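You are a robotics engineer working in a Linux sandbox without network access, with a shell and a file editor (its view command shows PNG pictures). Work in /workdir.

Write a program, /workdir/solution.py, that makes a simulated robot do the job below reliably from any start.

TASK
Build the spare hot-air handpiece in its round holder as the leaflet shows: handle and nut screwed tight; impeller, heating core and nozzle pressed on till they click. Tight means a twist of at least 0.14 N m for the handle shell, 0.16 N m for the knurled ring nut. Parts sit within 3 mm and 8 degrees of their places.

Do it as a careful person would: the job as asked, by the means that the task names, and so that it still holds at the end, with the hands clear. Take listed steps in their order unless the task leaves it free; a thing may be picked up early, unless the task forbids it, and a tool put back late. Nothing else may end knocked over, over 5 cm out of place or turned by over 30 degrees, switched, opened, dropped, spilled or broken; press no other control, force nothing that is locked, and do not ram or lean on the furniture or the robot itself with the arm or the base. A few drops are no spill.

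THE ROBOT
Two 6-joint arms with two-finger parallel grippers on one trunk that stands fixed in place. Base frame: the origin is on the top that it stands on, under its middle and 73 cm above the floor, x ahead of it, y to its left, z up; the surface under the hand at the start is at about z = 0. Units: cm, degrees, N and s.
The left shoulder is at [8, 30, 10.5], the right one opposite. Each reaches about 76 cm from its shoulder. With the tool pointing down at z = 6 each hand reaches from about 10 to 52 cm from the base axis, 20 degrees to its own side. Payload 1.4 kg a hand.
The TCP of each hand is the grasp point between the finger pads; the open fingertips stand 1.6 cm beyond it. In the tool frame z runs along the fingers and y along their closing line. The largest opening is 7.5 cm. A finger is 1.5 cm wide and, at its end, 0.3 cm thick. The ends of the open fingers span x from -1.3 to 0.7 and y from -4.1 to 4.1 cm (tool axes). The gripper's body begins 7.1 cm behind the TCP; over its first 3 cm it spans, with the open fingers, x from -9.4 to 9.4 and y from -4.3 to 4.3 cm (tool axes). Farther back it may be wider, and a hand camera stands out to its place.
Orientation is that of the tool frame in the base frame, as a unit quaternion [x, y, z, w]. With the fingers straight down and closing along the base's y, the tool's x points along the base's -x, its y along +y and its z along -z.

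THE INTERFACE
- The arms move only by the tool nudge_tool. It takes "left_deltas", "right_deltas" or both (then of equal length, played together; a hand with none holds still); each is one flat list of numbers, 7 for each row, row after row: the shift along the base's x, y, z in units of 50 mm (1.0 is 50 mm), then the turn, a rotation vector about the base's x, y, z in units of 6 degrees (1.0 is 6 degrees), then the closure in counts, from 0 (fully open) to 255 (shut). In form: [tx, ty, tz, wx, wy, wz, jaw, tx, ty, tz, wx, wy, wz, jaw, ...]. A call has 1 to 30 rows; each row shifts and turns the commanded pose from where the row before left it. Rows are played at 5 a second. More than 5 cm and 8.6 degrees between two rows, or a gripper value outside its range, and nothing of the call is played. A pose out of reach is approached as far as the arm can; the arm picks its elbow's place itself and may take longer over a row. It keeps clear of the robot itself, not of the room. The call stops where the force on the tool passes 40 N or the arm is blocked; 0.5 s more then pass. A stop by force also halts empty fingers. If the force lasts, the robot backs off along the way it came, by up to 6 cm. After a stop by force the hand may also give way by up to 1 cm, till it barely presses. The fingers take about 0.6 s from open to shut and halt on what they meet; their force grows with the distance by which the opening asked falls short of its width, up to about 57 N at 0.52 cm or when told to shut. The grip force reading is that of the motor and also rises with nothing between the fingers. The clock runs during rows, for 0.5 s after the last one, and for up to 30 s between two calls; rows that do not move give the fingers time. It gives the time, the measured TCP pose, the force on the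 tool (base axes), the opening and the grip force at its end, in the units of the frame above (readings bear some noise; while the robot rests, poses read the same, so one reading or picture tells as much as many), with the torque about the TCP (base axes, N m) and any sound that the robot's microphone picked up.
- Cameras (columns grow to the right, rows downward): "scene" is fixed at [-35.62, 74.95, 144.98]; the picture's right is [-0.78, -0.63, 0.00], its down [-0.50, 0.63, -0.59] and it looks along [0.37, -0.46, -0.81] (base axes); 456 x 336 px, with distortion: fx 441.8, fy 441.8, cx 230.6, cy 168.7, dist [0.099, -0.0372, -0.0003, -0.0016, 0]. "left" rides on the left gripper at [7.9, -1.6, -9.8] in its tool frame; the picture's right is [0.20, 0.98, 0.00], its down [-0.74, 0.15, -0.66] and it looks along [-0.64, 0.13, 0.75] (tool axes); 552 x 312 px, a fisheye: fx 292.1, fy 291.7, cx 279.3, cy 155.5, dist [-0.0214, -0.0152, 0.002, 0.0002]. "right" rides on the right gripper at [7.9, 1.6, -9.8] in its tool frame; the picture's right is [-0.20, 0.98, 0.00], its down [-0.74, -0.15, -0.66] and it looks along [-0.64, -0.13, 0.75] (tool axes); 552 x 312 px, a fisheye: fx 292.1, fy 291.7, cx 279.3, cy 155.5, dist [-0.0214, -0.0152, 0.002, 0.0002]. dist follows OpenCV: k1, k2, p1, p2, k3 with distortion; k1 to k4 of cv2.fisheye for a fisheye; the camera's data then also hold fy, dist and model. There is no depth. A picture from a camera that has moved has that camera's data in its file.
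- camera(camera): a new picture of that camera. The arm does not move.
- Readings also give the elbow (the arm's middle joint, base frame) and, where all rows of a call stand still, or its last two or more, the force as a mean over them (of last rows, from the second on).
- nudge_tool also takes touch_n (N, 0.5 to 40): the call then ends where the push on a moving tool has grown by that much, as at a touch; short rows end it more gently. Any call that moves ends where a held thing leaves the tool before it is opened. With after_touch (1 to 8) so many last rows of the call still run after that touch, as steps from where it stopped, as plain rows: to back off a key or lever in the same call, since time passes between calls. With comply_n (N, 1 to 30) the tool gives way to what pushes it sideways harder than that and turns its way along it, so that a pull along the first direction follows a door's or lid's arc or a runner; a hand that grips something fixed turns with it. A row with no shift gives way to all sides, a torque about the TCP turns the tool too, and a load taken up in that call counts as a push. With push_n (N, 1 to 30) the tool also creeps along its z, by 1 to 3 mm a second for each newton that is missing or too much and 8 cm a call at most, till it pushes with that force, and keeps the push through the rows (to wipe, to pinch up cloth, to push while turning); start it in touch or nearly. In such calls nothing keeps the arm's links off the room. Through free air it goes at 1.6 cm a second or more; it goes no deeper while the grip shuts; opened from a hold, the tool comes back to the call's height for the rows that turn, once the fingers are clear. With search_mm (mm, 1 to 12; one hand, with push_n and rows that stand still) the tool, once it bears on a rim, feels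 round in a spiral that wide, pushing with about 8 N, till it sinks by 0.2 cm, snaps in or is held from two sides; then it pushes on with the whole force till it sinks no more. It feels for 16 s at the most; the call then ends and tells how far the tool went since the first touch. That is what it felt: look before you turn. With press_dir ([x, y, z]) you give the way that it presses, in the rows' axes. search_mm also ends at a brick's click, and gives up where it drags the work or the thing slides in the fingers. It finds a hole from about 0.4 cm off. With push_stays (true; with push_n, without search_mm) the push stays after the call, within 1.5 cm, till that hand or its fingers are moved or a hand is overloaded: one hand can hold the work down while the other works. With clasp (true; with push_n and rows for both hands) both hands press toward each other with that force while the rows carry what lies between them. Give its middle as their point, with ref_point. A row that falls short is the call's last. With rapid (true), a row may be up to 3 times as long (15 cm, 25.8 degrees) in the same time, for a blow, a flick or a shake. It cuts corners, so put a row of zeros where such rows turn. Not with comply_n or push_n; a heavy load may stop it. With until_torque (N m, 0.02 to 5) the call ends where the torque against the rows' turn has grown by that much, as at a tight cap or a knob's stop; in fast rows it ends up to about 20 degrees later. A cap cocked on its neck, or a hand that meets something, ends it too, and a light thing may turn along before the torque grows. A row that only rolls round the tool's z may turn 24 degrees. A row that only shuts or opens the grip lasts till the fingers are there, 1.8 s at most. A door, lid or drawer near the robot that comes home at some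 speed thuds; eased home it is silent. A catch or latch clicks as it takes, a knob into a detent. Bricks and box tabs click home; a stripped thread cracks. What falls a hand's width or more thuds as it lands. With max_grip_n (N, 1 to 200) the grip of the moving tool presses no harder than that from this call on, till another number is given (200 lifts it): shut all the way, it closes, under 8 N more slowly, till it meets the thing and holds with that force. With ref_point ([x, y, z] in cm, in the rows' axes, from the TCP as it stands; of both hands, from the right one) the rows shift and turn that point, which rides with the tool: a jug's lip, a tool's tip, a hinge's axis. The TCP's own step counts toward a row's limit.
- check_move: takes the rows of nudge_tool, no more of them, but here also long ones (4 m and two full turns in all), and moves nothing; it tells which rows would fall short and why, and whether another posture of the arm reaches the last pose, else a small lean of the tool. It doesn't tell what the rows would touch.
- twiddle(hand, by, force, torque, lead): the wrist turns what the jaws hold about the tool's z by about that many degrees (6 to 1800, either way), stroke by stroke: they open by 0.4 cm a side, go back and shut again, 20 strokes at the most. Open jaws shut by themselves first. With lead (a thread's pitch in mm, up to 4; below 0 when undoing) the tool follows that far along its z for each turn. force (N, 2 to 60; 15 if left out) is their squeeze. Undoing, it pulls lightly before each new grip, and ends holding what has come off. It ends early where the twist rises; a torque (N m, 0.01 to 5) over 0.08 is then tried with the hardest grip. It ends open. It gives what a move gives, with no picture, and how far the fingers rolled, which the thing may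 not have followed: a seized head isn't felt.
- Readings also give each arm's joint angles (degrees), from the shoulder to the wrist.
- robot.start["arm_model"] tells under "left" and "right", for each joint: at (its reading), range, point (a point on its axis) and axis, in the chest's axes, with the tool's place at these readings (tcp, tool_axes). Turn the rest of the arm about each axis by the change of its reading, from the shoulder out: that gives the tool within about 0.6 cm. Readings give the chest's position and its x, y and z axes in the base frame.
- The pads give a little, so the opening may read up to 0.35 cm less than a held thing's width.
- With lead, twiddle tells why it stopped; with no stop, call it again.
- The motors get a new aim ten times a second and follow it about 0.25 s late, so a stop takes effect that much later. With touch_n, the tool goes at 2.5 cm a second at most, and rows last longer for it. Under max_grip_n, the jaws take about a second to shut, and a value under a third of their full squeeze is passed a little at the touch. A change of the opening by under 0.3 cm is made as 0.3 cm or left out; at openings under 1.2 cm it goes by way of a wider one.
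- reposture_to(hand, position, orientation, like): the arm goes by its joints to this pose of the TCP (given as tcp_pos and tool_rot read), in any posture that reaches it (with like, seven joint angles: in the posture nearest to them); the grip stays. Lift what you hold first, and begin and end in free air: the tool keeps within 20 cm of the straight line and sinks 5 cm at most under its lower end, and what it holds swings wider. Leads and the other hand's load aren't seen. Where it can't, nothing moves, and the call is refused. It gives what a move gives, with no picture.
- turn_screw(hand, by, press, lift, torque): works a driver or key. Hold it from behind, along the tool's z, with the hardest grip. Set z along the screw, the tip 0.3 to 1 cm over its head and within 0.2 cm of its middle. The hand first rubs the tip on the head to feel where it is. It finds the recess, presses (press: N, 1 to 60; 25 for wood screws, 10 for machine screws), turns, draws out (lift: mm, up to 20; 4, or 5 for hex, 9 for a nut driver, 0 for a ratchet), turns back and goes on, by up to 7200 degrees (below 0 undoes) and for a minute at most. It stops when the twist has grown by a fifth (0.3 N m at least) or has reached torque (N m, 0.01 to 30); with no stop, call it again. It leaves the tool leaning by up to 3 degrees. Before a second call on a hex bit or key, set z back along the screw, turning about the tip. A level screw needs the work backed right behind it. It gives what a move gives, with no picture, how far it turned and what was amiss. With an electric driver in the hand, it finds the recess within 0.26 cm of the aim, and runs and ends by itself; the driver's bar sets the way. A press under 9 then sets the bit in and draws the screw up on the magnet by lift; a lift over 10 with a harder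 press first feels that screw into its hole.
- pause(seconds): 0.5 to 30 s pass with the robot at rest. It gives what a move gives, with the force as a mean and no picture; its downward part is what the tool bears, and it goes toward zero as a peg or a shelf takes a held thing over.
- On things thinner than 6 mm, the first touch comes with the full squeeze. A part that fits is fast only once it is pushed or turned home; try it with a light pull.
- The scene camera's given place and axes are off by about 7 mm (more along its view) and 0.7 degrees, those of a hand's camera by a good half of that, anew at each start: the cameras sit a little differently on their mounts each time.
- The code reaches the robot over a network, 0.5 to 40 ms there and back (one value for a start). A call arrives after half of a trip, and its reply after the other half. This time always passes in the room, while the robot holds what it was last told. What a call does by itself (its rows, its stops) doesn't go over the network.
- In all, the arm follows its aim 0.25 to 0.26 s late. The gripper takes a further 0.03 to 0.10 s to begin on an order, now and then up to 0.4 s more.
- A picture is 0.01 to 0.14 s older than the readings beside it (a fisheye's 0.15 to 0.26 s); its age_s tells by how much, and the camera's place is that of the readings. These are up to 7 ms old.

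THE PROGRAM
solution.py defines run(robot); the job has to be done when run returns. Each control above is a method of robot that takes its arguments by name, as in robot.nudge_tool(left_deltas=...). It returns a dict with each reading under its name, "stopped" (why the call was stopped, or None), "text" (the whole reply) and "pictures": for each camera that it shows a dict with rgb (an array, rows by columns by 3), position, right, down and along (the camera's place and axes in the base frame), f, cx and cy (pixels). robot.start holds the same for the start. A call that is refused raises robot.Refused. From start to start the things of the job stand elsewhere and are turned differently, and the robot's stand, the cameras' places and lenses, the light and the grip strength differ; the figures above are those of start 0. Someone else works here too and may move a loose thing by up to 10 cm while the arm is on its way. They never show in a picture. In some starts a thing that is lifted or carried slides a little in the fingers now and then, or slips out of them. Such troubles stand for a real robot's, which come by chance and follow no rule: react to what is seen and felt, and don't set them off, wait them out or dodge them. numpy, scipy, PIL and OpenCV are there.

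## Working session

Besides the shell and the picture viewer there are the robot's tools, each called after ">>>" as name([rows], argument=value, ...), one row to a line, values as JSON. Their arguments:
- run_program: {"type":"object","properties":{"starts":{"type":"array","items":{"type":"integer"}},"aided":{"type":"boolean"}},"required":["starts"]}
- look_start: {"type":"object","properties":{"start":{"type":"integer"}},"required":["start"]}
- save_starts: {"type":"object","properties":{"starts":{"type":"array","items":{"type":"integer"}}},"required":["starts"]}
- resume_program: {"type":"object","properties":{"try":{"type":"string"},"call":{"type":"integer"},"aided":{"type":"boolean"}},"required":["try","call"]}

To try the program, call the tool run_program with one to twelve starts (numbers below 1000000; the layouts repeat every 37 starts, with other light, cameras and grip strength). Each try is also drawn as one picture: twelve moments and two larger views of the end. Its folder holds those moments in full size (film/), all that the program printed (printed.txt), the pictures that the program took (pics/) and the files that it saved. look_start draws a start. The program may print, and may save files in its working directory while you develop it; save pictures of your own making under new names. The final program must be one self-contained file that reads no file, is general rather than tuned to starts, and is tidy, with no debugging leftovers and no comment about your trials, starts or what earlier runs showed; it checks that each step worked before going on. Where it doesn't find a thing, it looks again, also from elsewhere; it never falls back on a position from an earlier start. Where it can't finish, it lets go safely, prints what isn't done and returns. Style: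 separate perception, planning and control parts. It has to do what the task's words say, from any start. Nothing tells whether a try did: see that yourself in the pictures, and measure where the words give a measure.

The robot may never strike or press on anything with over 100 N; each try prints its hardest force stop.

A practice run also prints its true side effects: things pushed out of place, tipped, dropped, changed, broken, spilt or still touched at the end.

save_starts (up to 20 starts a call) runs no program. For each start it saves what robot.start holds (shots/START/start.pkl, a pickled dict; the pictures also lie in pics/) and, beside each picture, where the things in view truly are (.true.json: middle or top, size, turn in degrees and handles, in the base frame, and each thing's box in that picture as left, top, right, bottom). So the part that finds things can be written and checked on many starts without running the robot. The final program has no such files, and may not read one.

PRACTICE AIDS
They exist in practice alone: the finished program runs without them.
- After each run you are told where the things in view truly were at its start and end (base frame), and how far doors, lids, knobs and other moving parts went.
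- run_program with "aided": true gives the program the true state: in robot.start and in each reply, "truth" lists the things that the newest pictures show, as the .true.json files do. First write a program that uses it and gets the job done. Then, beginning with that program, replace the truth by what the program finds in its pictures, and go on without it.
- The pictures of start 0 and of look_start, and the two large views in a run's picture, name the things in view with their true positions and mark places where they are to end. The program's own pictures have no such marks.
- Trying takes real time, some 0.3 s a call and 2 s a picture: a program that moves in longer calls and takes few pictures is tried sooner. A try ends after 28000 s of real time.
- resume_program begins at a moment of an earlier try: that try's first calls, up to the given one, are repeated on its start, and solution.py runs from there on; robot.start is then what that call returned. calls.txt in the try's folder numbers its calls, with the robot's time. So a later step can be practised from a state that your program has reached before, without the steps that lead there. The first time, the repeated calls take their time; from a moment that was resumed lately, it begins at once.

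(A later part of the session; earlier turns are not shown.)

```bash
cd /workdir; ls; wc -l src/*.py dev/*.py; ls runs | tail -5
```

```text
dev
pics
runs
shots
solution.py
src
start0
view
   381 src/a_geometry.py
   415 src/b_perception.py
   365 src/d_planning.py
   166 src/e_control.py
   245 src/f_job.py
    69 dev/aid.py
    35 dev/ba1.py
    31 dev/base.py
    40 dev/base2.py
    12 dev/cam.py
    14 dev/crops.py
    12 dev/e1.py
    23 dev/e2.py
    27 dev/err1.py
    29 dev/fing.py
    14 dev/fing2.py
    46 dev/fing3.py
   161 dev/fit0.py
    13 dev/h1.py
    18 dev/k1.py
    34 dev/kin.py
    16 dev/leaf.py
    39 dev/lib.py
   119 dev/m0.py
    47 dev/m1.py
    11 dev/m2.py
    13 dev/mk.py
     5 dev/mont.py
    35 dev/p1.py
    24 dev/sh1.py
    51 dev/sh2.py
    13 dev/show.py
    24 dev/t.py
    11 dev/tab.py
  2558 total
017_start1
018_start1
019_start1
020_start1
021_start1
```

```bash
cd /workdir; cat src/a_geometry.py
```

```text
"""Builds the spare hot-air handpiece in its holder, step by step as the leaflet shows.

The file has four parts: geometry (the robot and the parts), perception, planning and control.
Lengths are in cm, angles in radians unless a name says otherwise, poses are 4 x 4 matrices in the base frame.
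"""
import functools
import itertools
from collections import namedtuple

import cv2
import numpy as np
from scipy.optimize import least_squares
from scipy.sparse.csgraph import dijkstra
from scipy.spatial import ConvexHull
from scipy.spatial.transform import Rotation

# ======================================================================================================================
# Geometry: poses, the arms, the hands and the parts
# ======================================================================================================================

DEG = np.pi / 180
EX, EY, EZ = np.eye(3)
SIDES = ("left", "right")


def unit(v):
    return v / (np.linalg.norm(v, axis=-1, keepdims=True) + 1e-12)


def wrap(angle):
    return (angle + np.pi) % (2 * np.pi) - np.pi


def heading(angle):
    return np.stack([np.cos(angle), np.sin(angle), np.zeros_like(angle, dtype=float)], -1)


def azimuth(v):
    return np.arctan2(v[..., 1], v[..., 0])


def turn(rotvec):
    return Rotation.from_rotvec(rotvec).as_matrix()


def rotvec_of(matrix):
    return Rotation.from_matrix(matrix).as_rotvec()


def about(axis, angle):
    """Rotation matrices about a base axis (0, 1 or 2), for one angle or many."""
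    i, j = (axis + 1) % 3, (axis + 2) % 3
    m = np.zeros(np.shape(angle) + (3, 3))
    m[..., axis, axis] = 1
    m[..., i, i] = m[..., j, j] = np.cos(angle)
    m[..., j, i] = np.sin(angle)
    m[..., i, j] = -m[..., j, i]
    return m


def make_pose(position=(0, 0, 0), rotation=np.eye(3)):
    position, rotation = np.asarray(position, float), np.asarray(rotation, float)
    pose = np.zeros(np.broadcast_shapes(position.shape[:-1], rotation.shape[:-2]) + (4, 4))
    pose[..., :3, :3], pose[..., :3, 3], pose[..., 3, 3] = rotation, position, 1
    return pose


def inverse(pose):
    back = np.swapaxes(pose[..., :3, :3], -1, -2)
    return make_pose(-(back @ pose[..., :3, 3:])[..., 0], back)


def to_world(pose, points):
    return points @ np.swapaxes(pose[..., :3, :3], -1, -2) + pose[..., None, :3, 3]


def to_local(pose, points):
    return (points - pose[:3, 3]) @ pose[:3, :3]


def shifted(pose, shift):
    return make_pose(pose[..., :3, 3] + shift, pose[..., :3, :3])


def nudged(pose, twist):
    """The pose shifted by twist[:3] and turned about its own origin by twist[3:], both in base axes."""
    return make_pose(pose[:3, 3] + twist[:3], turn(twist[3:]) @ pose[:3, :3])


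def twist_between(a, b):
    return np.r_[b[:3, 3] - a[:3, 3], rotvec_of(b[:3, :3] @ a[:3, :3].T)]


def swing(a, b):
    """The smallest rotation that takes the unit vector a to b."""
    axis = np.cross(a, b)
    if np.linalg.norm(axis) < 1e-9:
        return np.eye(3) if a @ b > 0 else turn(np.pi * unit(np.cross(a, [0.3, 0.9, 0.1])))
    return turn(unit(axis) * np.arctan2(np.linalg.norm(axis), a @ b))


def angle_between(a, b):
    return np.arccos(np.clip(unit(a) @ unit(b), -1, 1))


TOOL_DOWN = np.diag([-1.0, 1.0, -1.0])


class Chain:
    """One arm as its motors see it: a base turn, three parallel pitch joints, a sideways tilt and a roll."""

    USED = [0, 1, 3, 4, 5, 6]
    ZERO_DEG = np.array([0, 0, 90, 90, 90, 0.0])
    AXES = np.array([EZ, EY, EY, EY, EX, EZ])
    STIFFNESS = np.array([8000, 8000, 8000, 1000, 1000, 1000.0])  # N cm per radian that the command is ahead

    def __init__(self, model, chest):
        points, axes = np.array(model["point"])[self.USED] + chest, unit(np.array(model["axis"])[self.USED])
        tcp = np.array(model["tcp"]) + chest
        for i, angle in enumerate((self.ZERO_DEG - np.array(model["at"])[self.USED]) * DEG):
            r = turn(axes[i] * angle)
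            points[i + 1:], axes[i + 1:] = (points[i + 1:] - points[i]) @ r.T + points[i], axes[i + 1:] @ r.T
            tcp = r @ (tcp - points[i]) + points[i]
        sign = np.sign((axes * self.AXES).sum(1))
        self.limits = np.sort(sign[:, None] * (np.array(model["range"])[self.USED] - self.ZERO_DEG[:, None]), 1) * DEG
        self.base = points[0] * [1, 1, 0]
        wrist = np.array([points[3, 0], 0, points[4, 2]])
        flat = [1, 0, 1]
        self.links = np.diff([self.base * flat, points[1] * flat, points[2] * flat, points[3] * flat, wrist, wrist,
                              tcp * flat], axis=0)

    def frames(self, q):
        """The frames that the six joints carry, and the tool's pose last; shape (..., 7, 4, 4)."""
        q = np.asarray(q)
        rotation, position, out = np.eye(3), self.base, []
        for i, axis in enumerate((2, 1, 1, 1, 0, 2)):
            rotation = rotation @ about(axis, q[..., i])
            out.append(make_pose(position, rotation))
            position = position + rotation @ self.links[i]
        return np.stack(out + [make_pose(position, rotation @ TOOL_DOWN)], -3)

    def tool(self, q):
        return self.frames(q)[..., 6, :, :]

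    @classmethod
    def axes_of(cls, frames):
        return (frames[..., :6, :3, :3] @ cls.AXES[..., None])[..., 0]

    def levers(self, q, point):
        """The lever about each joint of a downward force at a point (tool axes)."""
        frames = self.frames(q)
        arms = to_world(frames[..., 6, :, :], np.atleast_2d(point)) - frames[..., :6, :3, 3]
        return (np.cross(arms, -EZ) * self.axes_of(frames)).sum(-1)

    def softness(self, q, point):
        """How far below a point (tool axes) the command has to be for each newton that it presses down with."""
        return (self.levers(q, point) ** 2 / self.STIFFNESS).sum(-1)

    def solve(self, pose):
        """Joint angles for tool poses; a pose beyond the arm's length gives a straight elbow."""
        rotation = pose[..., :3, :3] @ TOOL_DOWN
        wrist = pose[..., :3, 3] - rotation @ self.links[5] - self.base
        q1 = azimuth(wrist)
        m = about(2, -q1) @ rotation
        pitch = np.arctan2(m[..., 0, 2], m[..., 2, 2])
        q5, q6 = np.arcsin(np.clip(-m[..., 1, 2], -1, 1)), np.arctan2(m[..., 1, 0], m[..., 1, 1])
        x = np.hypot(wrist[..., 0], wrist[..., 1]) - self.links[0, 0] - self.links[3, 2] * np.sin(pitch)
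        z = wrist[..., 2] - self.links[0, 2] - self.links[3, 2] * np.cos(pitch)
        upper, fore = np.linalg.norm(self.links[1:3], axis=1)
        lean_upper, lean_fore = np.arctan2(self.links[1:3, 0], self.links[1:3, 2])
        bend = np.arccos(np.clip((x * x + z * z - upper ** 2 - fore ** 2) / (2 * upper * fore), -1, 1))
        q2 = np.arctan2(x, z) - np.arctan2(fore * np.sin(bend), upper + fore * np.cos(bend)) - lean_upper
        q3 = bend + lean_upper - lean_fore
        return np.stack([q1, q2, q3, wrap(pitch - q2 - q3), q5, q6], -1)

    def room(self, q):
        """How far the joint nearest to an end of its range is from it; a nearly straight elbow counts as an end."""
        low = np.maximum(self.limits[:, 0], [-np.inf, -np.inf, -62 * DEG, -np.inf, -np.inf, -np.inf])
        return np.minimum(q - low, self.limits[:, 1] - q).min(-1)


def box_corners(x, y, z):
    return np.array(list(itertools.product(x, y, z)), float)


class Hull:
    """A convex piece of the hand: its faces hide things, points on its skin are checked for collisions."""

    def __init__(self, corners, spacing):
        self.corners = np.array(corners, float)
        hull = ConvexHull(self.corners)
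        self.planes = np.unique(hull.equations.round(5), axis=0)
        skin = []
        for triangle in self.corners[hull.simplices]:
            n = int(np.ceil(np.linalg.norm(triangle - np.roll(triangle, 1, 0), axis=1).max() / (spacing / 2)))
            weights = np.array([(i, j, n - i - j) for i in range(n + 1) for j in range(n + 1 - i)]) / n
            skin.extend(weights @ triangle)
        kept = self.corners
        for point in skin:
            if np.linalg.norm(kept - point, axis=1).min() > spacing * 0.8:
                kept = np.vstack([kept, point])
        self.skin = kept

    def hides(self, eye, points, margin):
        """Whether the straight lines from the eye to the points pass through the hull, grown by margin."""
        at_eye = self.planes[:, :3] @ eye + self.planes[:, 3] - margin
        rate = (points - eye) @ self.planes[:, :3].T
        cross = -at_eye / np.where(np.abs(rate) < 1e-9, 1e-9, rate)
        return np.where(rate < 0, cross, 0).max(1) < np.minimum(np.where(rate >= 0, cross, 1).min(1), 1)


# A finger in tool axes, with y counted outward from its pad.
FINGER_TIP = Hull([(0.58, 0, 1.58), (-0.67, 0, 1.55), (0.62, 0.24, 1.6), (-0.67, 0.24, 1.55), (0.58, 0.1, -1),
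                   (0.6, 0.72, -1), (-2.85, 0.1, -1), (-2.85, 0.72, -1)], 0.5)
FINGER_ROOT = Hull([(0.58, 0.1, -1), (0.6, 0.72, -1), (-2.85, 0.1, -1), (-2.85, 0.72, -1), (0.7, 2.25, -4.9),
                    (-6.3, 2.25, -4.9), (0.7, 2.5, -7.2), (0.6, 0.3, -7.2), (-8.6, 0.3, -7.2), (-8.6, 2.5, -7.2)], 1.3)
FINGER_EDGES = {"outer": [((0.66, 0.21, 1.6), (0.6, 0.715, -1.0)), ((0.6, 0.715, -1.0), (0.68, 2.23, -4.9))],
                "far": [((-0.67, -0.025, 1.51), (-5.17, 0.19, -3.7)), ((0.54, -0.03, 1.55), (-0.67, -0.025, 1.51))],
                "near": [((0.54, -0.03, 1.55), (0.515, 0.3, -5.3))]}
HAND_BODY = Hull(box_corners((-9.4, 0.9), (-4.6, 4.6), (-6.6, -10)), 2.0)
HAND_WRIST = Hull([(3.1 * np.cos(a) - 4.4, 3.1 * np.sin(a), z) for a in np.arange(8) * np.pi / 4 for z in (-9, -20)], 2.5)
CAMERA_HEAD = {side: Hull(box_corners((6.6, 9.8), (y - 1.9, y + 1.9), (-8.6, -12.6)), 1.8)
               for side, y in zip(SIDES, (-1.6, 1.6))}
CAMERA_STALK = Hull(box_corners((-2, 8), (-1, 1), (-10.6, -12.6)), 2.0)
CAMERA_MOUNT = {side: make_pose((7.865, -1.643 * s, -9.813), Rotation.from_matrix(
    [[0.203 * s, -0.7387, -0.6428], [0.9792, 0.1528 * s, 0.1336 * s], [-0.0005 * s, -0.6565, 0.7543]]).as_matrix())
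    for side, s in zip(SIDES, (1, -1))}
OPEN_GAP = 7.5


def finger_frames(gap):
    """From a finger's own axes to the tool's; the second finger is the mirror image of the first."""
    return [make_pose((0, s * gap / 2, 0), np.diag([1, s, 1])) for s in (1, -1)]


class Block:
    """A box, given by the pose of its middle and its half sizes."""

    def __init__(self, pose, half):
        self.pose, self.half = pose, np.array(half, float)

    def distance(self, points):
        beyond = np.abs(to_local(self.pose, points)) - self.half
        return np.linalg.norm(np.maximum(beyond, 0), axis=-1) + np.minimum(beyond.max(-1), 0)


class Shape:
    """A solid of revolution about z, from a profile of (radius, height) corners.

    A part that is not quite round has a block on it, and marks: further edges, as points and tangents.
    """

    CELL = 0.02

    def __init__(self, profile, block=None, marks=None):
        self.profile, self.block, self.marks = np.array(profile, float), block, marks
        self.radius, self.height = self.profile.max(0)
        wide = self.radius if block is None else np.linalg.norm((np.abs(block.pose[:3, 3]) + block.half)[:2])
        self.reach = np.hypot(wide, self.height / 2)
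        solid = np.zeros((int(self.height / self.CELL) + 12, int(self.radius / self.CELL) + 8), np.uint8)
        cv2.fillPoly(solid, [np.round((self.profile / self.CELL + (0, 5)) * 16).astype(np.int32)], 1, shift=4)
        self.solid = cv2.erode(solid, np.ones((3, 3), np.uint8), borderValue=1).astype(bool)
        self.apart = cv2.distanceTransform(1 - solid, cv2.DIST_L2, 5) * self.CELL

    def distance(self, points):
        cell = np.stack([points[..., 2] / self.CELL + 5, np.hypot(points[..., 0], points[..., 1]) / self.CELL], -1)
        inside = np.clip(cell, 0, np.array(self.apart.shape) - 1)
        index = np.round(inside).astype(int)
        distance = np.hypot(self.apart[index[..., 0], index[..., 1]], np.linalg.norm(cell - inside, axis=-1) * self.CELL)
        return distance if self.block is None else np.minimum(distance, self.block.distance(points))

    def skin(self):
        """Points on the outside, about a centimetre apart."""
        spokes = heading(np.arange(10) * np.pi / 5)
        heights = np.linspace(0, self.height, int(self.height / 1.3) + 2)
        points = [self.radius_at(h - 0.1, h + 0.1) * spokes + h * EZ for h in heights]
        if self.block is not None:
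            points.append(to_world(self.block.pose, box_corners(*[(-1, 1)] * 3) * self.block.half))
        return np.vstack(points)

    def hides(self, eye, points):
        """Whether the solid lies between the eye and the points (all in its own frame)."""
        ray = unit(eye - points)
        a = (ray[:, :2] ** 2).sum(1) + 1e-9
        b = (points[:, :2] * ray[:, :2]).sum(1) / a
        root = np.sqrt(np.maximum(b * b - ((points[:, :2] ** 2).sum(1) - self.radius ** 2) / a, 0))
        ends = (np.array([0, self.height]) - points[:, 2:]) / (ray[:, 2:] + 1e-9)
        near = np.maximum(np.maximum(-b - root, ends.min(1)), 0.03)
        far = np.minimum(np.minimum(-b + root, ends.max(1)), np.linalg.norm(eye - points, axis=1))
        hidden = far > near
        steps = near[hidden, None] + (far - near)[hidden, None] * np.linspace(0, 1, 48) ** 1.3
        p = points[hidden, None] + steps[..., None] * ray[hidden, None]
        rows = np.clip(p[..., 2] / self.CELL + 5.5, 0, len(self.solid) - 1).astype(int)
        columns = np.minimum(np.hypot(p[..., 0], p[..., 1]) / self.CELL + 0.5, self.solid.shape[1] - 1).astype(int)
        hidden[hidden] = self.solid[rows, columns].any(1)
        return hidden

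    def outline(self, eye, step):
        """Points and tangents on the rims and side contours that the eye can see."""
        points, tangents = [], []
        for before, (r, h), after in zip(np.roll(self.profile, 1, 0), self.profile, np.roll(self.profile, -1, 0)):
            if r < 0.1:
                continue
            dr, dh = after - (r, h)
            if (r - before[0]) * dh - (h - before[1]) * dr > -1e-9 or dh > 0.3:
                count = max(8, int(2 * np.pi * r / step))
                spokes = heading(np.arange(count) * 2 * np.pi / count)
                points.append(r * spokes + h * EZ)
                tangents.append(spokes @ about(2, np.pi / 2).T)
            cosine = (r + dr / dh * (eye[2] - h)) / (np.hypot(eye[0], eye[1]) + 1e-9) if dh > 0.3 else 1
            if abs(cosine) < 1:
                count = max(2, int(dh / step))
                share = (np.arange(count)[:, None] + 0.5) / count
                for spoke in heading(azimuth(eye) + np.array([1, -1]) * np.arccos(cosine)):
                    points.append((r + share * dr) * spoke + (h + share * dh) * EZ)
                    tangents.append(np.tile(unit(dr * spoke + dh * EZ), (count, 1)))
        if self.marks is not None:
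            every = max(1, int(step / 0.2))
            points.append(self.marks[0][::every])
            tangents.append(self.marks[1][::every])
        points, tangents = np.vstack(points), np.vstack(tangents)
        seen = ~self.hides(eye, points)
        return points[seen], tangents[seen]

    def radius_at(self, low, high):
        """The largest radius between two heights."""
        rows = self.solid[max(int(low / self.CELL) + 5, 0):max(int(high / self.CELL) + 6, 1)]
        return (np.flatnonzero(rows.any(0)).max() + 1) * self.CELL if rows.any() else 0.0


def tube(outer, inner, height, chamfer=0.12):
    return [(inner + chamfer, 0), (outer, 0), (outer, height), (inner + chamfer, height), (inner, height - chamfer),
            (inner, chamfer)]


PLATE_HALF, PLATE_TOP, BOLT_OFFSET, BOLT_RADIUS = 5.2, 0.8, 4.2, 0.42
BOLTS = box_corners((-BOLT_OFFSET, BOLT_OFFSET), (-BOLT_OFFSET, BOLT_OFFSET), (PLATE_TOP + 0.03,))


def holder_marks():
    """The edges of the holder's plate and of its four bolt heads."""
    along = np.arange(-4.2, 4.21, 0.2)[:, None]
    spokes, sides = heading(np.arange(15) * 2 * np.pi / 15), heading(np.arange(4) * np.pi / 2)
    quarter = about(2, np.pi / 2)
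    points = [PLATE_HALF * s + along * (quarter @ s) + PLATE_TOP * EZ for s in sides]
    tangents = [np.tile(quarter @ s, (len(along), 1)) for s in sides]
    return (np.vstack(points + [bolt + BOLT_RADIUS * spokes for bolt in BOLTS]),
            np.vstack(tangents + [spokes @ quarter.T] * 4))


STUB_HEIGHT, STUB_RADIUS = 1.2, 0.52


def stub_marks():
    """The two sides of the drum's cable stub, as seen from above."""
    points = box_corners(np.arange(2.9, 4.2, 0.1), (-STUB_RADIUS, STUB_RADIUS), (STUB_HEIGHT,))
    return np.vstack([points[::2], points[1::2]]), np.tile(EX, (len(points), 1))


PROFILES = {
    "holder": [(2.7, 0.8), (3.38, 0.8), (3.38, 2.8), (2.9, 2.8), (2.7, 2.58)],
    "drum": [(0, 0), (2.64, 0), (2.64, 3.15), (2.44, 3.15), (2.44, 3.88), (2.36, 4.0), (2.24, 4.0), (2.2, 0.4),
             (1.55, 0.4), (1.55, 1.42), (1.37, 1.42), (1.22, 1.27), (1.22, 0.4), (0, 0.4)],
    "motor": [(0, 0), (1.19, 0), (1.19, 3.96), (0.42, 4.0), (0.2, 4.05), (0.19, 5.2), (0, 5.2)],
    "damper": [(1.37, 0), (1.95, 0), (2.1, 0.15), (2.1, 2.65), (1.95, 2.8), (1.37, 2.8), (1.22, 2.65), (1.22, 0.15)],
    "impeller": [(0.2, 0), (1.95, 0), (1.95, 1.4), (1.47, 1.4), (1.47, 0.2), (0.5, 0.2), (0.5, 1.4), (0.2, 1.4)],
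    "handle": [(2.55, 0), (2.82, 0), (2.83, 3.4), (2.1, 4.65), (1.7, 4.65), (1.7, 11.2), (1.63, 11.3), (1.63, 12.2),
               (0.3, 12.2), (0.3, 13.1), (0, 13.1), (0, 4), (2.5, 3)],
    "sleeve": tube(2.11, 1.72, 5.0),
    "trim": tube(2.2, 1.72, 1.2),
    "core": [(0.35, 0), (1.01, 0), (1.01, 1.0), (0.7, 1.0), (0.7, 6.3), (0.58, 6.4), (0, 6.4), (0, 1), (0.35, 1)],
    "mica": [(0.74, 0), (1.0, 0), (1.0, 5.0), (0.74, 5.0)],
    "barrel": [(1.06, 0), (1.62, 0), (1.62, 0.2), (1.28, 0.2), (1.28, 7.37), (1.06, 7.4)],
    "insulator": [(1.32, 0), (1.62, 0), (1.62, 0.8), (1.32, 0.8)],
    "nut": [(1.7, 0), (2.13, 0), (2.14, 2.42), (1.92, 2.7), (1.32, 2.7), (1.32, 2.2), (1.7, 2.2)],
    "guard": tube(1.68, 1.32, 3.2, 0.1),
    "nozzle": [(1.35, 0), (1.55, 0), (1.55, 1.35), (0.38, 2.6), (0.38, 3.7), (0, 3.7), (0, 2.2), (1.35, 1.2)],
}
EXTRAS = {"holder": (Block(make_pose((0, 0, PLATE_TOP / 2)), (PLATE_HALF, PLATE_HALF, PLATE_TOP / 2)), holder_marks()),
          "drum": (Block(make_pose((3.6, 0, STUB_HEIGHT)), (1.05, STUB_RADIUS, STUB_RADIUS)), stub_marks())}
SHAPES = {name: Shape(profile, *EXTRAS.get(name, ())) for name, profile in PROFILES.items()}
```

```bash
cd /workdir; cat src/b_perception.py
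```

```text
# ======================================================================================================================
# Perception: pictures, the fit of outlines to their edges, and the arms' calibration
# ======================================================================================================================

class Calibration:
    """How an arm's true pose follows from its readings.

    The values: six joint offsets, a shift and a tilt of the base, the camera's seat, and four joints' sag per cm of lever.
    """

    USUAL = np.r_[np.zeros(17), np.array([0.005, 0.01, 0.035, 0.07]) * DEG]
    SPREAD = np.r_[np.full(6, 2.5 * DEG), np.full(3, 1.0), np.full(2, 0.7 * DEG), np.full(3, 0.3), np.full(3, 0.3 * DEG),
                   np.array([0.01, 0.015, 0.015, 0.04]) * DEG]
    HAND_MASS = np.array([-3.0, 0, -10])

    def __init__(self, chain, side):
        self.chain, self.side, self.values = chain, side, self.USUAL.copy()

    @property
    def footing(self):
        tilt = turn(np.r_[self.values[9:11], 0])
        return make_pose(self.chain.base - tilt @ self.chain.base + self.values[6:9], tilt)

    @property
    def mount(self):
        return nudged(CAMERA_MOUNT[self.side], self.values[11:17])

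    def offsets(self, q):
        return self.values[:6] + np.r_[0, self.values[17:], 0] * self.chain.levers(q, self.HAND_MASS)

    def frames(self, q):
        return self.footing @ self.chain.frames(q + self.offsets(q))

    def tool(self, q):
        return self.frames(q)[..., 6, :, :]

    def solve(self, pose):
        """The joint readings at which the tool truly has this pose."""
        q = self.chain.solve(inverse(self.footing) @ pose)
        return q - self.offsets(q - self.offsets(q))

    def jacobian(self, q, point):
        """The twist about a point that rides with the camera, for a change of each of the values."""
        frames = self.frames(q)
        axes = np.vstack([Chain.axes_of(frames), np.eye(3)[:2]])
        pivots = np.vstack([frames[:6, :3, 3], frames[[0, 0], :3, 3]])
        jacobian = np.zeros((6, len(self.values)))
        jacobian[:, [0, 1, 2, 3, 4, 5, 9, 10]] = np.vstack([np.cross(axes, point - pivots).T, axes.T])
        jacobian[:3, 6:9] = np.eye(3)
        jacobian[:3, 11:14] = jacobian[3:, 14:17] = frames[6, :3, :3]
        jacobian[:, 17:] = jacobian[:, 1:5] * self.chain.levers(q, self.HAND_MASS)[1:5]
        return jacobian


class Body:
    """A thing with its estimated pose, the pose it is expected in, and how far off that may be."""

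    def __init__(self, name, pose):
        self.name, self.shape, self.pose = name, SHAPES[name], pose
        self.expect(0.1, 0.1 * DEG)

    @property
    def axis(self):
        return self.pose[:3, 2]

    @property
    def foot(self):
        return self.pose[:3, 3]

    @property
    def middle(self):
        return self.at(self.shape.height / 2)

    def at(self, height):
        return self.foot + self.axis * height

    def expect(self, shift, tilt, spin=1e-3, axes=np.eye(3), pivot=None, parent=None):
        """Sets the prior: spreads of the pivot's shift and of the tilt along these axes, and of the spin.

        With a parent (another body, or the picture of the hand that holds it) the expected pose rides with that.
        """
        self.parent, self.expected = parent, self.pose if parent is None else inverse(parent.pose) @ self.pose
        lever = np.zeros(3) if pivot is None else pivot - self.foot
        rows = np.zeros((7, 6))
        rows[:3] = np.hstack([axes.T, np.cross(lever, axes.T)]) / np.reshape(shift, (-1, 1))
        rows[3:6, 3:] = axes.T @ (np.eye(3) - np.outer(self.axis, self.axis)) / np.reshape(tilt, (-1, 1))
        rows[6, 3:] = self.axis / spin
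        self.stiffness = rows.T @ rows
        return self

    def add_prior(self, normal):
        terms, expected = [(self, np.eye(6))], self.expected
        if self.parent is not None:
            expected, carried = self.parent.pose @ expected, np.eye(6)
            carried[:3, 3:] = np.cross(self.foot - self.parent.pose[:3, 3], np.eye(3))
            terms.append((self.parent, -carried))
        normal.add(terms, twist_between(self.pose, expected), self.stiffness)

    def distance(self, points):
        return self.shape.distance(to_local(self.pose, points))


class Picture:
    """A hand camera's picture, with the joint readings at that moment and the hands that may hide things in it."""

    PLAY = np.r_[np.full(3, 0.05), np.full(3, 0.12 * DEG)]

    def __init__(self, data, calibration, gap, slack=0.0, other_hand=None):
        self.calibration, self.gap, self.other_hand = calibration, gap, other_hand
        self.rgb = data["rgb"]
        self.smooth = cv2.GaussianBlur(self.rgb.astype(np.float32), (0, 0), 0.6)
        self.focal, self.centre = np.array([data["f"], data["fy"]]), np.array([data["cx"], data["cy"]])
        self.lens = np.r_[np.array(data["dist"])[::-1], 1]
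        axes = Rotation.from_matrix(np.array([data["right"], data["down"], data["along"]]).T).as_matrix()
        self.q = calibration.chain.solve(make_pose(data["position"], axes) @ inverse(CAMERA_MOUNT[calibration.side])) + slack
        self.play = np.zeros(6)
        self.refresh()

    def refresh(self):
        self.pose = nudged(self.calibration.tool(self.q) @ self.calibration.mount, self.play)
        self.tool = self.pose @ inverse(self.calibration.mount)
        self.eye = self.pose[:3, 3]

    def edges(self):
        return edge_field(self.smooth, 1.2)

    def project(self, points, camera=None):
        p = to_local(self.pose if camera is None else camera, points)
        off_axis = np.hypot(p[..., 0], p[..., 1]) + 1e-9
        angle = np.minimum(np.arctan2(off_axis, p[..., 2]), 1.4)
        return p[..., :2] * (angle * np.polyval(self.lens, angle * angle) / off_axis)[..., None] * self.focal + self.centre

    def rays(self, pixels):
        p = (pixels - self.centre) / self.focal
        bent = np.linalg.norm(p, axis=-1, keepdims=True) + 1e-9
        angle = bent
        for _ in range(6):
            angle = bent / np.polyval(self.lens, angle * angle)
        return np.concatenate([p / bent * np.sin(angle), np.cos(angle)], -1) @ self.pose[:3, :3].T

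    def on_level(self, pixels, height):
        """Where the rays through these pixels meet a level plane."""
        rays = self.rays(pixels)
        return self.eye + rays * (height - self.eye[2]) / np.minimum(rays[..., 2:], -1e-3)

    def contains(self, pixels, border=3):
        size = np.array(self.rgb.shape[1::-1])
        inside = ((pixels > border) & (pixels < size - 1 - border)).all(-1)
        return inside & (np.linalg.norm(pixels - self.centre, axis=-1) < 1.0 * self.focal[0])

    def hidden_by_hands(self, points):
        hidden = hand_hides(self.tool, self.gap, self.eye, points, 0.08)
        if self.other_hand is not None:
            calibration, q, gap = self.other_hand
            hidden |= hand_hides(calibration.tool(q), gap, self.eye, points, 0.15, calibration.side)
        return hidden

    def sample(self, pixels, image=None):
        grid = np.atleast_3d(pixels if pixels.ndim == 3 else pixels[None]).astype(np.float32)
        values = cv2.remap(self.smooth if image is None else image, grid, None, cv2.INTER_LINEAR,
                           borderMode=cv2.BORDER_REPLICATE)
        return values if pixels.ndim == 3 else values[0]

    def edge_profile(self, pixels, normals, reach):
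        """Steps along the normals and the contrast across them there; contrast along them counts against it."""
        steps = np.arange(-reach - 0.5, reach + 0.75, 0.5)
        along = normals[:, ::-1] * (-1, 1)
        left, middle, right = (self.sample((pixels + k * along)[:, None] + steps[:, None] * normals[:, None])
                               for k in (-1, 0, 1))
        mean = (left + middle + right) / 3
        across = np.linalg.norm(mean[:, 2:] - mean[:, :-2], axis=2)
        lengthwise = np.linalg.norm(left - right, axis=2)[:, 1:-1] / 2
        scale = np.sqrt(mean[:, 1:-1].mean(2) + 25) / 2.2
        return steps[1:-1], across, np.maximum(across - lengthwise, 0) / scale

    def match(self, pixels, normals, width):
        """For each outline point, the distance to the likeliest edge along its normal, and that edge's worth (0 to 1)."""
        steps, across, contrast = self.edge_profile(pixels, normals, max(np.ceil(2 * width), 2))
        peak = (across[:, 1:-1] >= across[:, :-2]) & (across[:, 1:-1] > across[:, 2:])
        score = peak * (contrast / (contrast + 1.5))[:, 1:-1] * np.exp(-0.5 * (steps[1:-1] / width) ** 2)
        i, k = np.arange(len(pixels)), score.argmax(1) + 1
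        a, b, c = across[i, k - 1], across[i, k], across[i, k + 1]
        distance = steps[k] + 0.5 * np.clip(0.5 * (a - c) / np.minimum(a - 2 * b + c, -1e-6), -0.5, 0.5)
        return distance, (score.max(1) > 0.01) * contrast[i, k] ** 2 / (contrast[i, k] ** 2 + 1)


def hand_hides(tool, gap, eye, points, margin, whole_side=None):
    """Whether a hand stands between the eye and the points; with a side, its wrist and camera count too."""
    pieces = [(hull, tool @ frame, grow) for frame in finger_frames(gap)
              for hull, grow in ((FINGER_TIP, margin), (FINGER_ROOT, margin + 0.08))] + [(HAND_BODY, tool, margin + 0.2)]
    if whole_side:
        pieces += [(hull, tool, margin) for hull in (HAND_WRIST, CAMERA_STALK, CAMERA_HEAD[whole_side])]
    hidden = np.zeros(len(points), bool)
    for hull, pose, grow in pieces:
        hidden |= hull.hides(to_local(pose, eye), to_local(pose, points), grow)
    return hidden


class Outline:
    """The points of a body's outline that a picture should show."""

    def __init__(self, picture, body, others=()):
        self.picture, self.body = picture, body
        distance = np.linalg.norm(body.middle - picture.eye)
        reach = body.shape.reach / distance
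        self.points = self.tangents = np.zeros((0, 3))
        self.count = self.possible = 0
        if not picture.contains(picture.project(body.middle), -reach * 330) and reach < 0.3:
            if angle_between(body.middle - picture.eye, picture.pose[:3, 2]) > 1.0 + reach:
                return
        local, tangents = body.shape.outline(to_local(body.pose, picture.eye), max(0.2, distance / 75))
        points = to_world(body.pose, local)
        seen = picture.contains(picture.project(points))
        seen[seen] = ~picture.hidden_by_hands(points[seen])
        for other in others:
            span = reach + other.shape.reach / np.linalg.norm(other.middle - picture.eye)
            if other is not body and seen.any() and angle_between(other.middle - picture.eye, body.middle - picture.eye) < span:
                seen[seen] = ~other.shape.hides(to_local(other.pose, picture.eye), to_local(other.pose, points[seen]))
        self.points, self.tangents, self.count, self.possible = local[seen], tangents[seen], seen.sum(), len(seen)

    def place(self, pose=None):
        """The points in the base frame, their pixels, and the outline's normals in the picture."""
        pose = self.body.pose if pose is None else pose
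        points = to_world(pose, self.points)
        pixels = self.picture.project(points)
        along = unit(self.picture.project(to_world(pose, self.points + 0.01 * self.tangents)) - pixels)
        return points, pixels, along[..., ::-1] * (-1, 1)

    def fit(self, poses=None, shifts=0.0):
        """How well the outline lies on edges, summed over its points, for many poses or many shifts in the picture."""
        _, pixels, normals = self.place(poses)
        return (self.picture.sample(pixels + shifts, self.picture.edges) * double_angle(normals)).sum((1, 2))

    def support(self):
        """The share of the outline that lies on edges."""
        distance, worth = self.picture.match(*self.place()[1:], 1.0)
        return float(np.mean(worth * np.exp(-(distance / 1.2) ** 2)))


def outlines_of(pictures, bodies, others=()):
    found = (Outline(picture, body, list(bodies) + list(others)) for picture in pictures for body in bodies)
    return [outline for outline in found if outline.count >= 8]


def slopes(picture, points, pixels, normals, camera=None):
    """How far each outline point moves along its normal (pixels) for a shift of one cm along each axis."""
    return np.stack([((picture.project(points + 1e-3 * e, camera) - pixels) * normals).sum(1) for e in np.eye(3)], 1) * 1e3


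def finger_outline(gap, eye):
    """Points and tangents, in tool axes, on the edges of the fingers that stand out against the background."""
    points, tangents = [], []
    for frame in finger_frames(gap):
        inward = -to_local(frame, eye)[1]
        kinds = ["outer"] + ["far"] * bool(inward > 0.6) + ["near"] * bool(inward < -0.3)
        for a, b in (np.array(edge) for kind in kinds for edge in FINGER_EDGES[kind]):
            share = np.linspace(0.1, 0.85, int(np.linalg.norm(b - a) * 3) + 1)[:, None]
            points.append(to_world(frame, a + share * (b - a)))
            tangents.append(np.tile(frame[:3, :3] @ unit(b - a), (len(share), 1)))
    return np.vstack(points), np.vstack(tangents)


class Normal:
    """The normal equations of one least-squares step, over blocks of unknowns that belong to objects."""

    def __init__(self, blocks):
        self.slots, size = {}, 0
        for owner, length in blocks:
            self.slots[id(owner)], size = np.arange(size, size + length), size + length
        self.matrix, self.vector = np.zeros((size, size)), np.zeros(size)

    def add(self, terms, residual, weight, doubt=None):
        """Adds equations; doubt is how the residuals may all be off together, by one unknown of unit spread."""
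        terms = [(self.slots[id(owner)], jacobian) for owner, jacobian in terms if id(owner) in self.slots]
        if terms:
            slots, jacobian = np.concatenate([t[0] for t in terms]), np.hstack([t[1] for t in terms])
            weighted = jacobian.T @ weight if weight.ndim == 2 else jacobian.T * weight
            if doubt is not None:
                weighted = weighted - np.outer(weighted @ doubt, weight * doubt) / (1 + weight @ doubt ** 2)
            self.matrix[np.ix_(slots, slots)] += weighted @ jacobian
            self.vector[slots] += weighted @ residual

    def solve(self):
        step = np.linalg.solve(self.matrix, self.vector)
        return lambda owner: step[self.slots[id(owner)]]

    def covariance(self, owner):
        slots = self.slots[id(owner)]
        return np.linalg.inv(self.matrix)[np.ix_(slots, slots)]


def edge_weight(distance, worth, width):
    """The weight of an edge point; neighbours along an outline share much of their error."""
    return worth / (1 + (distance / (0.6 * width)) ** 2) / (0.7 * width) ** 2


SIZE_DOUBT = 0.015


def adjust(pictures, free, fixed=(), widths=(3, 2, 1.5, 1, 1), calibrate=False, play=1.0, others=()):
    """Moves the free bodies, the cameras within their play and, if asked, the calibrations until outlines lie on edges."""
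    calibrations = list({id(p.calibration): p.calibration for p in pictures}.values()) if calibrate else []
    bodies, normal, outlines = list(free) + list(fixed), None, []
    for n, width in enumerate(widths):
        if n % 2 == 0:
            outlines = outlines_of(pictures, bodies, others)
        normal = Normal([(c, len(c.values)) for c in calibrations] + [(x, 6) for x in list(free) + list(pictures) * (play > 0)])
        for outline in outlines:
            picture, body = outline.picture, outline.body
            points, pixels, normals = outline.place()
            distance, worth = picture.match(pixels, normals, width)
            slope = slopes(picture, points, pixels, normals)
            by_camera = -np.hstack([slope, np.cross(points - picture.eye, slope)])
            terms = [(body, np.hstack([slope, np.cross(points - body.foot, slope)])), (picture, by_camera)]
            if calibrate:
                terms.append((picture.calibration, by_camera @ picture.calibration.jacobian(picture.q, picture.eye)))
            normal.add(terms, distance, edge_weight(distance, worth, width), SIZE_DOUBT * slope @ (body.middle - picture.eye))
        for picture in pictures if calibrate else ():
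            add_finger_edges(normal, picture, min(width, 2), 3 / len(pictures))
        apply_step(normal, pictures, free, calibrations, play)
    return normal


def register(picture, bodies, others=(), reach=7):
    """Turns the camera, by up to so many pixels, to where the bodies' outlines lie best on edges."""
    shifts = box_corners(*[np.arange(-reach, reach + 0.5, 0.7)] * 2, [0])[:, :2]
    outlines = outlines_of([picture], bodies, others)
    if outlines:
        fit = sum(outline.fit(shifts=shifts[:, None]) for outline in outlines) / sum(outline.count for outline in outlines)
        across, down = shifts[(fit - 0.06 * (shifts ** 2).sum(1) / reach ** 2).argmax()] / picture.focal
        picture.play = picture.play + np.r_[0, 0, 0, picture.pose[:3, :3] @ (down, -across, 0)]
        picture.refresh()


def best_pose(pictures, body, poses, penalty=0.0, others=()):
    """Moves the body to the one of these poses in which its outline lies best on edges."""
    outlines = outlines_of(pictures, [body], others)
    if outlines:
        fit = np.mean([outline.fit(poses) / outline.count for outline in outlines], 0)
        body.pose = poses[(fit - penalty).argmax()]


def find_in_hand(pictures, part, tool, others):
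    """Finds a held part where it may have slid or turned between the pads."""
    for reach, stride in ((1.2, 0.2), (0.2, 0.05)):
        pivot = part.at(to_local(part.pose, to_world(tool, 0.8 * EZ))[0, 2])
        lever = np.linalg.norm(pivot - part.middle) + part.shape.reach
        along, across, swung = box_corners(*[np.arange(-r, r + stride / 2, stride)
                                             for r in (reach, min(reach, 0.6), stride * round(reach * lever / stride / 3))]).T
        moves = make_pose(pivot + along[:, None] * part.axis + across[:, None] * np.cross(tool[:3, 1], part.axis),
                          turn(swung[:, None] / lever * tool[:3, 1])) @ make_pose(-pivot)
        best_pose(pictures, part, moves @ part.pose, 0.05 * np.sqrt(along ** 2 + across ** 2 + (swung / 2) ** 2), others)


def add_finger_edges(normal, picture, width, share):
    mount = picture.calibration.mount
    points, tangents = finger_outline(picture.gap, mount[:3, 3])
    pixels = picture.project(points, mount)
    normals = unit(picture.project(points + 0.01 * tangents, mount) - pixels)[:, ::-1] * (-1, 1)
    distance, worth = picture.match(pixels, normals, width)
    slope = slopes(picture, points, pixels, normals, mount)
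    jacobian = np.zeros((len(points), len(picture.calibration.values)))
    jacobian[:, 11:17] = -np.hstack([slope, np.cross(points - mount[:3, 3], slope)])
    normal.add([(picture.calibration, jacobian)], distance, share * edge_weight(distance, worth, width))


def apply_step(normal, pictures, free, calibrations, play):
    """Adds the priors to the normal equations, solves them and moves everything by the result."""
    for calibration in calibrations:
        normal.add([(calibration, np.eye(len(calibration.values)))], calibration.USUAL - calibration.values,
                   calibration.SPREAD ** -2.0)
    for picture in pictures if play else ():
        normal.add([(picture, np.eye(6))], -picture.play, (play * Picture.PLAY) ** -2.0)
    for body in free:
        body.add_prior(normal)
    step = normal.solve()
    for calibration in calibrations:
        calibration.values = calibration.values + step(calibration)
    for picture in pictures:
        picture.play = picture.play + (step(picture) if play else 0)
        picture.refresh()
    for body in free:
        body.pose = nudged(body.pose, step(body))


def find_camera_seat(pictures):
    """A first value for the camera's seat on the hand: where the fingers' edges lie in all of these pictures."""
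    calibration = pictures[0].calibration
    field = np.mean([edge_field(picture.smooth, 1.5) for picture in pictures], 0)
    nominal = CAMERA_MOUNT[calibration.side]
    points, tangents = finger_outline(pictures[0].gap, nominal[:3, 3])
    best = np.zeros(3)
    for span in (0.9, 0.15):
        shifts = best + box_corners(*[np.linspace(-span, span, 19)] * 3)
        pixels = pictures[0].project(points - shifts[:, None], nominal)
        along = unit(pictures[0].project(points - shifts[:, None] + 0.01 * tangents, nominal) - pixels)
        best = shifts[(pictures[0].sample(pixels, field) * double_angle(along[..., ::-1] * (-1, 1))).sum((1, 2)).argmax()]
    calibration.values[11:14] = best
    for picture in pictures:
        picture.refresh()


def double_angle(normals):
    return np.stack([normals[..., 0] ** 2 - normals[..., 1] ** 2, 2 * normals[..., 0] * normals[..., 1]], -1)


def edge_field(image, blur):
    """Per pixel, the direction across the local edge as a doubled angle, with a length of 0 (flat) to 1 (a clear edge)."""
    gx, gy = cv2.Sobel(image, -1, 1, 0) / 8, cv2.Sobel(image, -1, 0, 1) / 8
    xx, xy, yy = (gx * gx).sum(2), (gx * gy).sum(2), (gy * gy).sum(2)
    field = np.dstack([xx - yy, 2 * xy]) / (xx + yy + 0.25 * (image.mean(2) + 25))[..., None]
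    return cv2.GaussianBlur(field, (0, 0), blur) if blur else field
```

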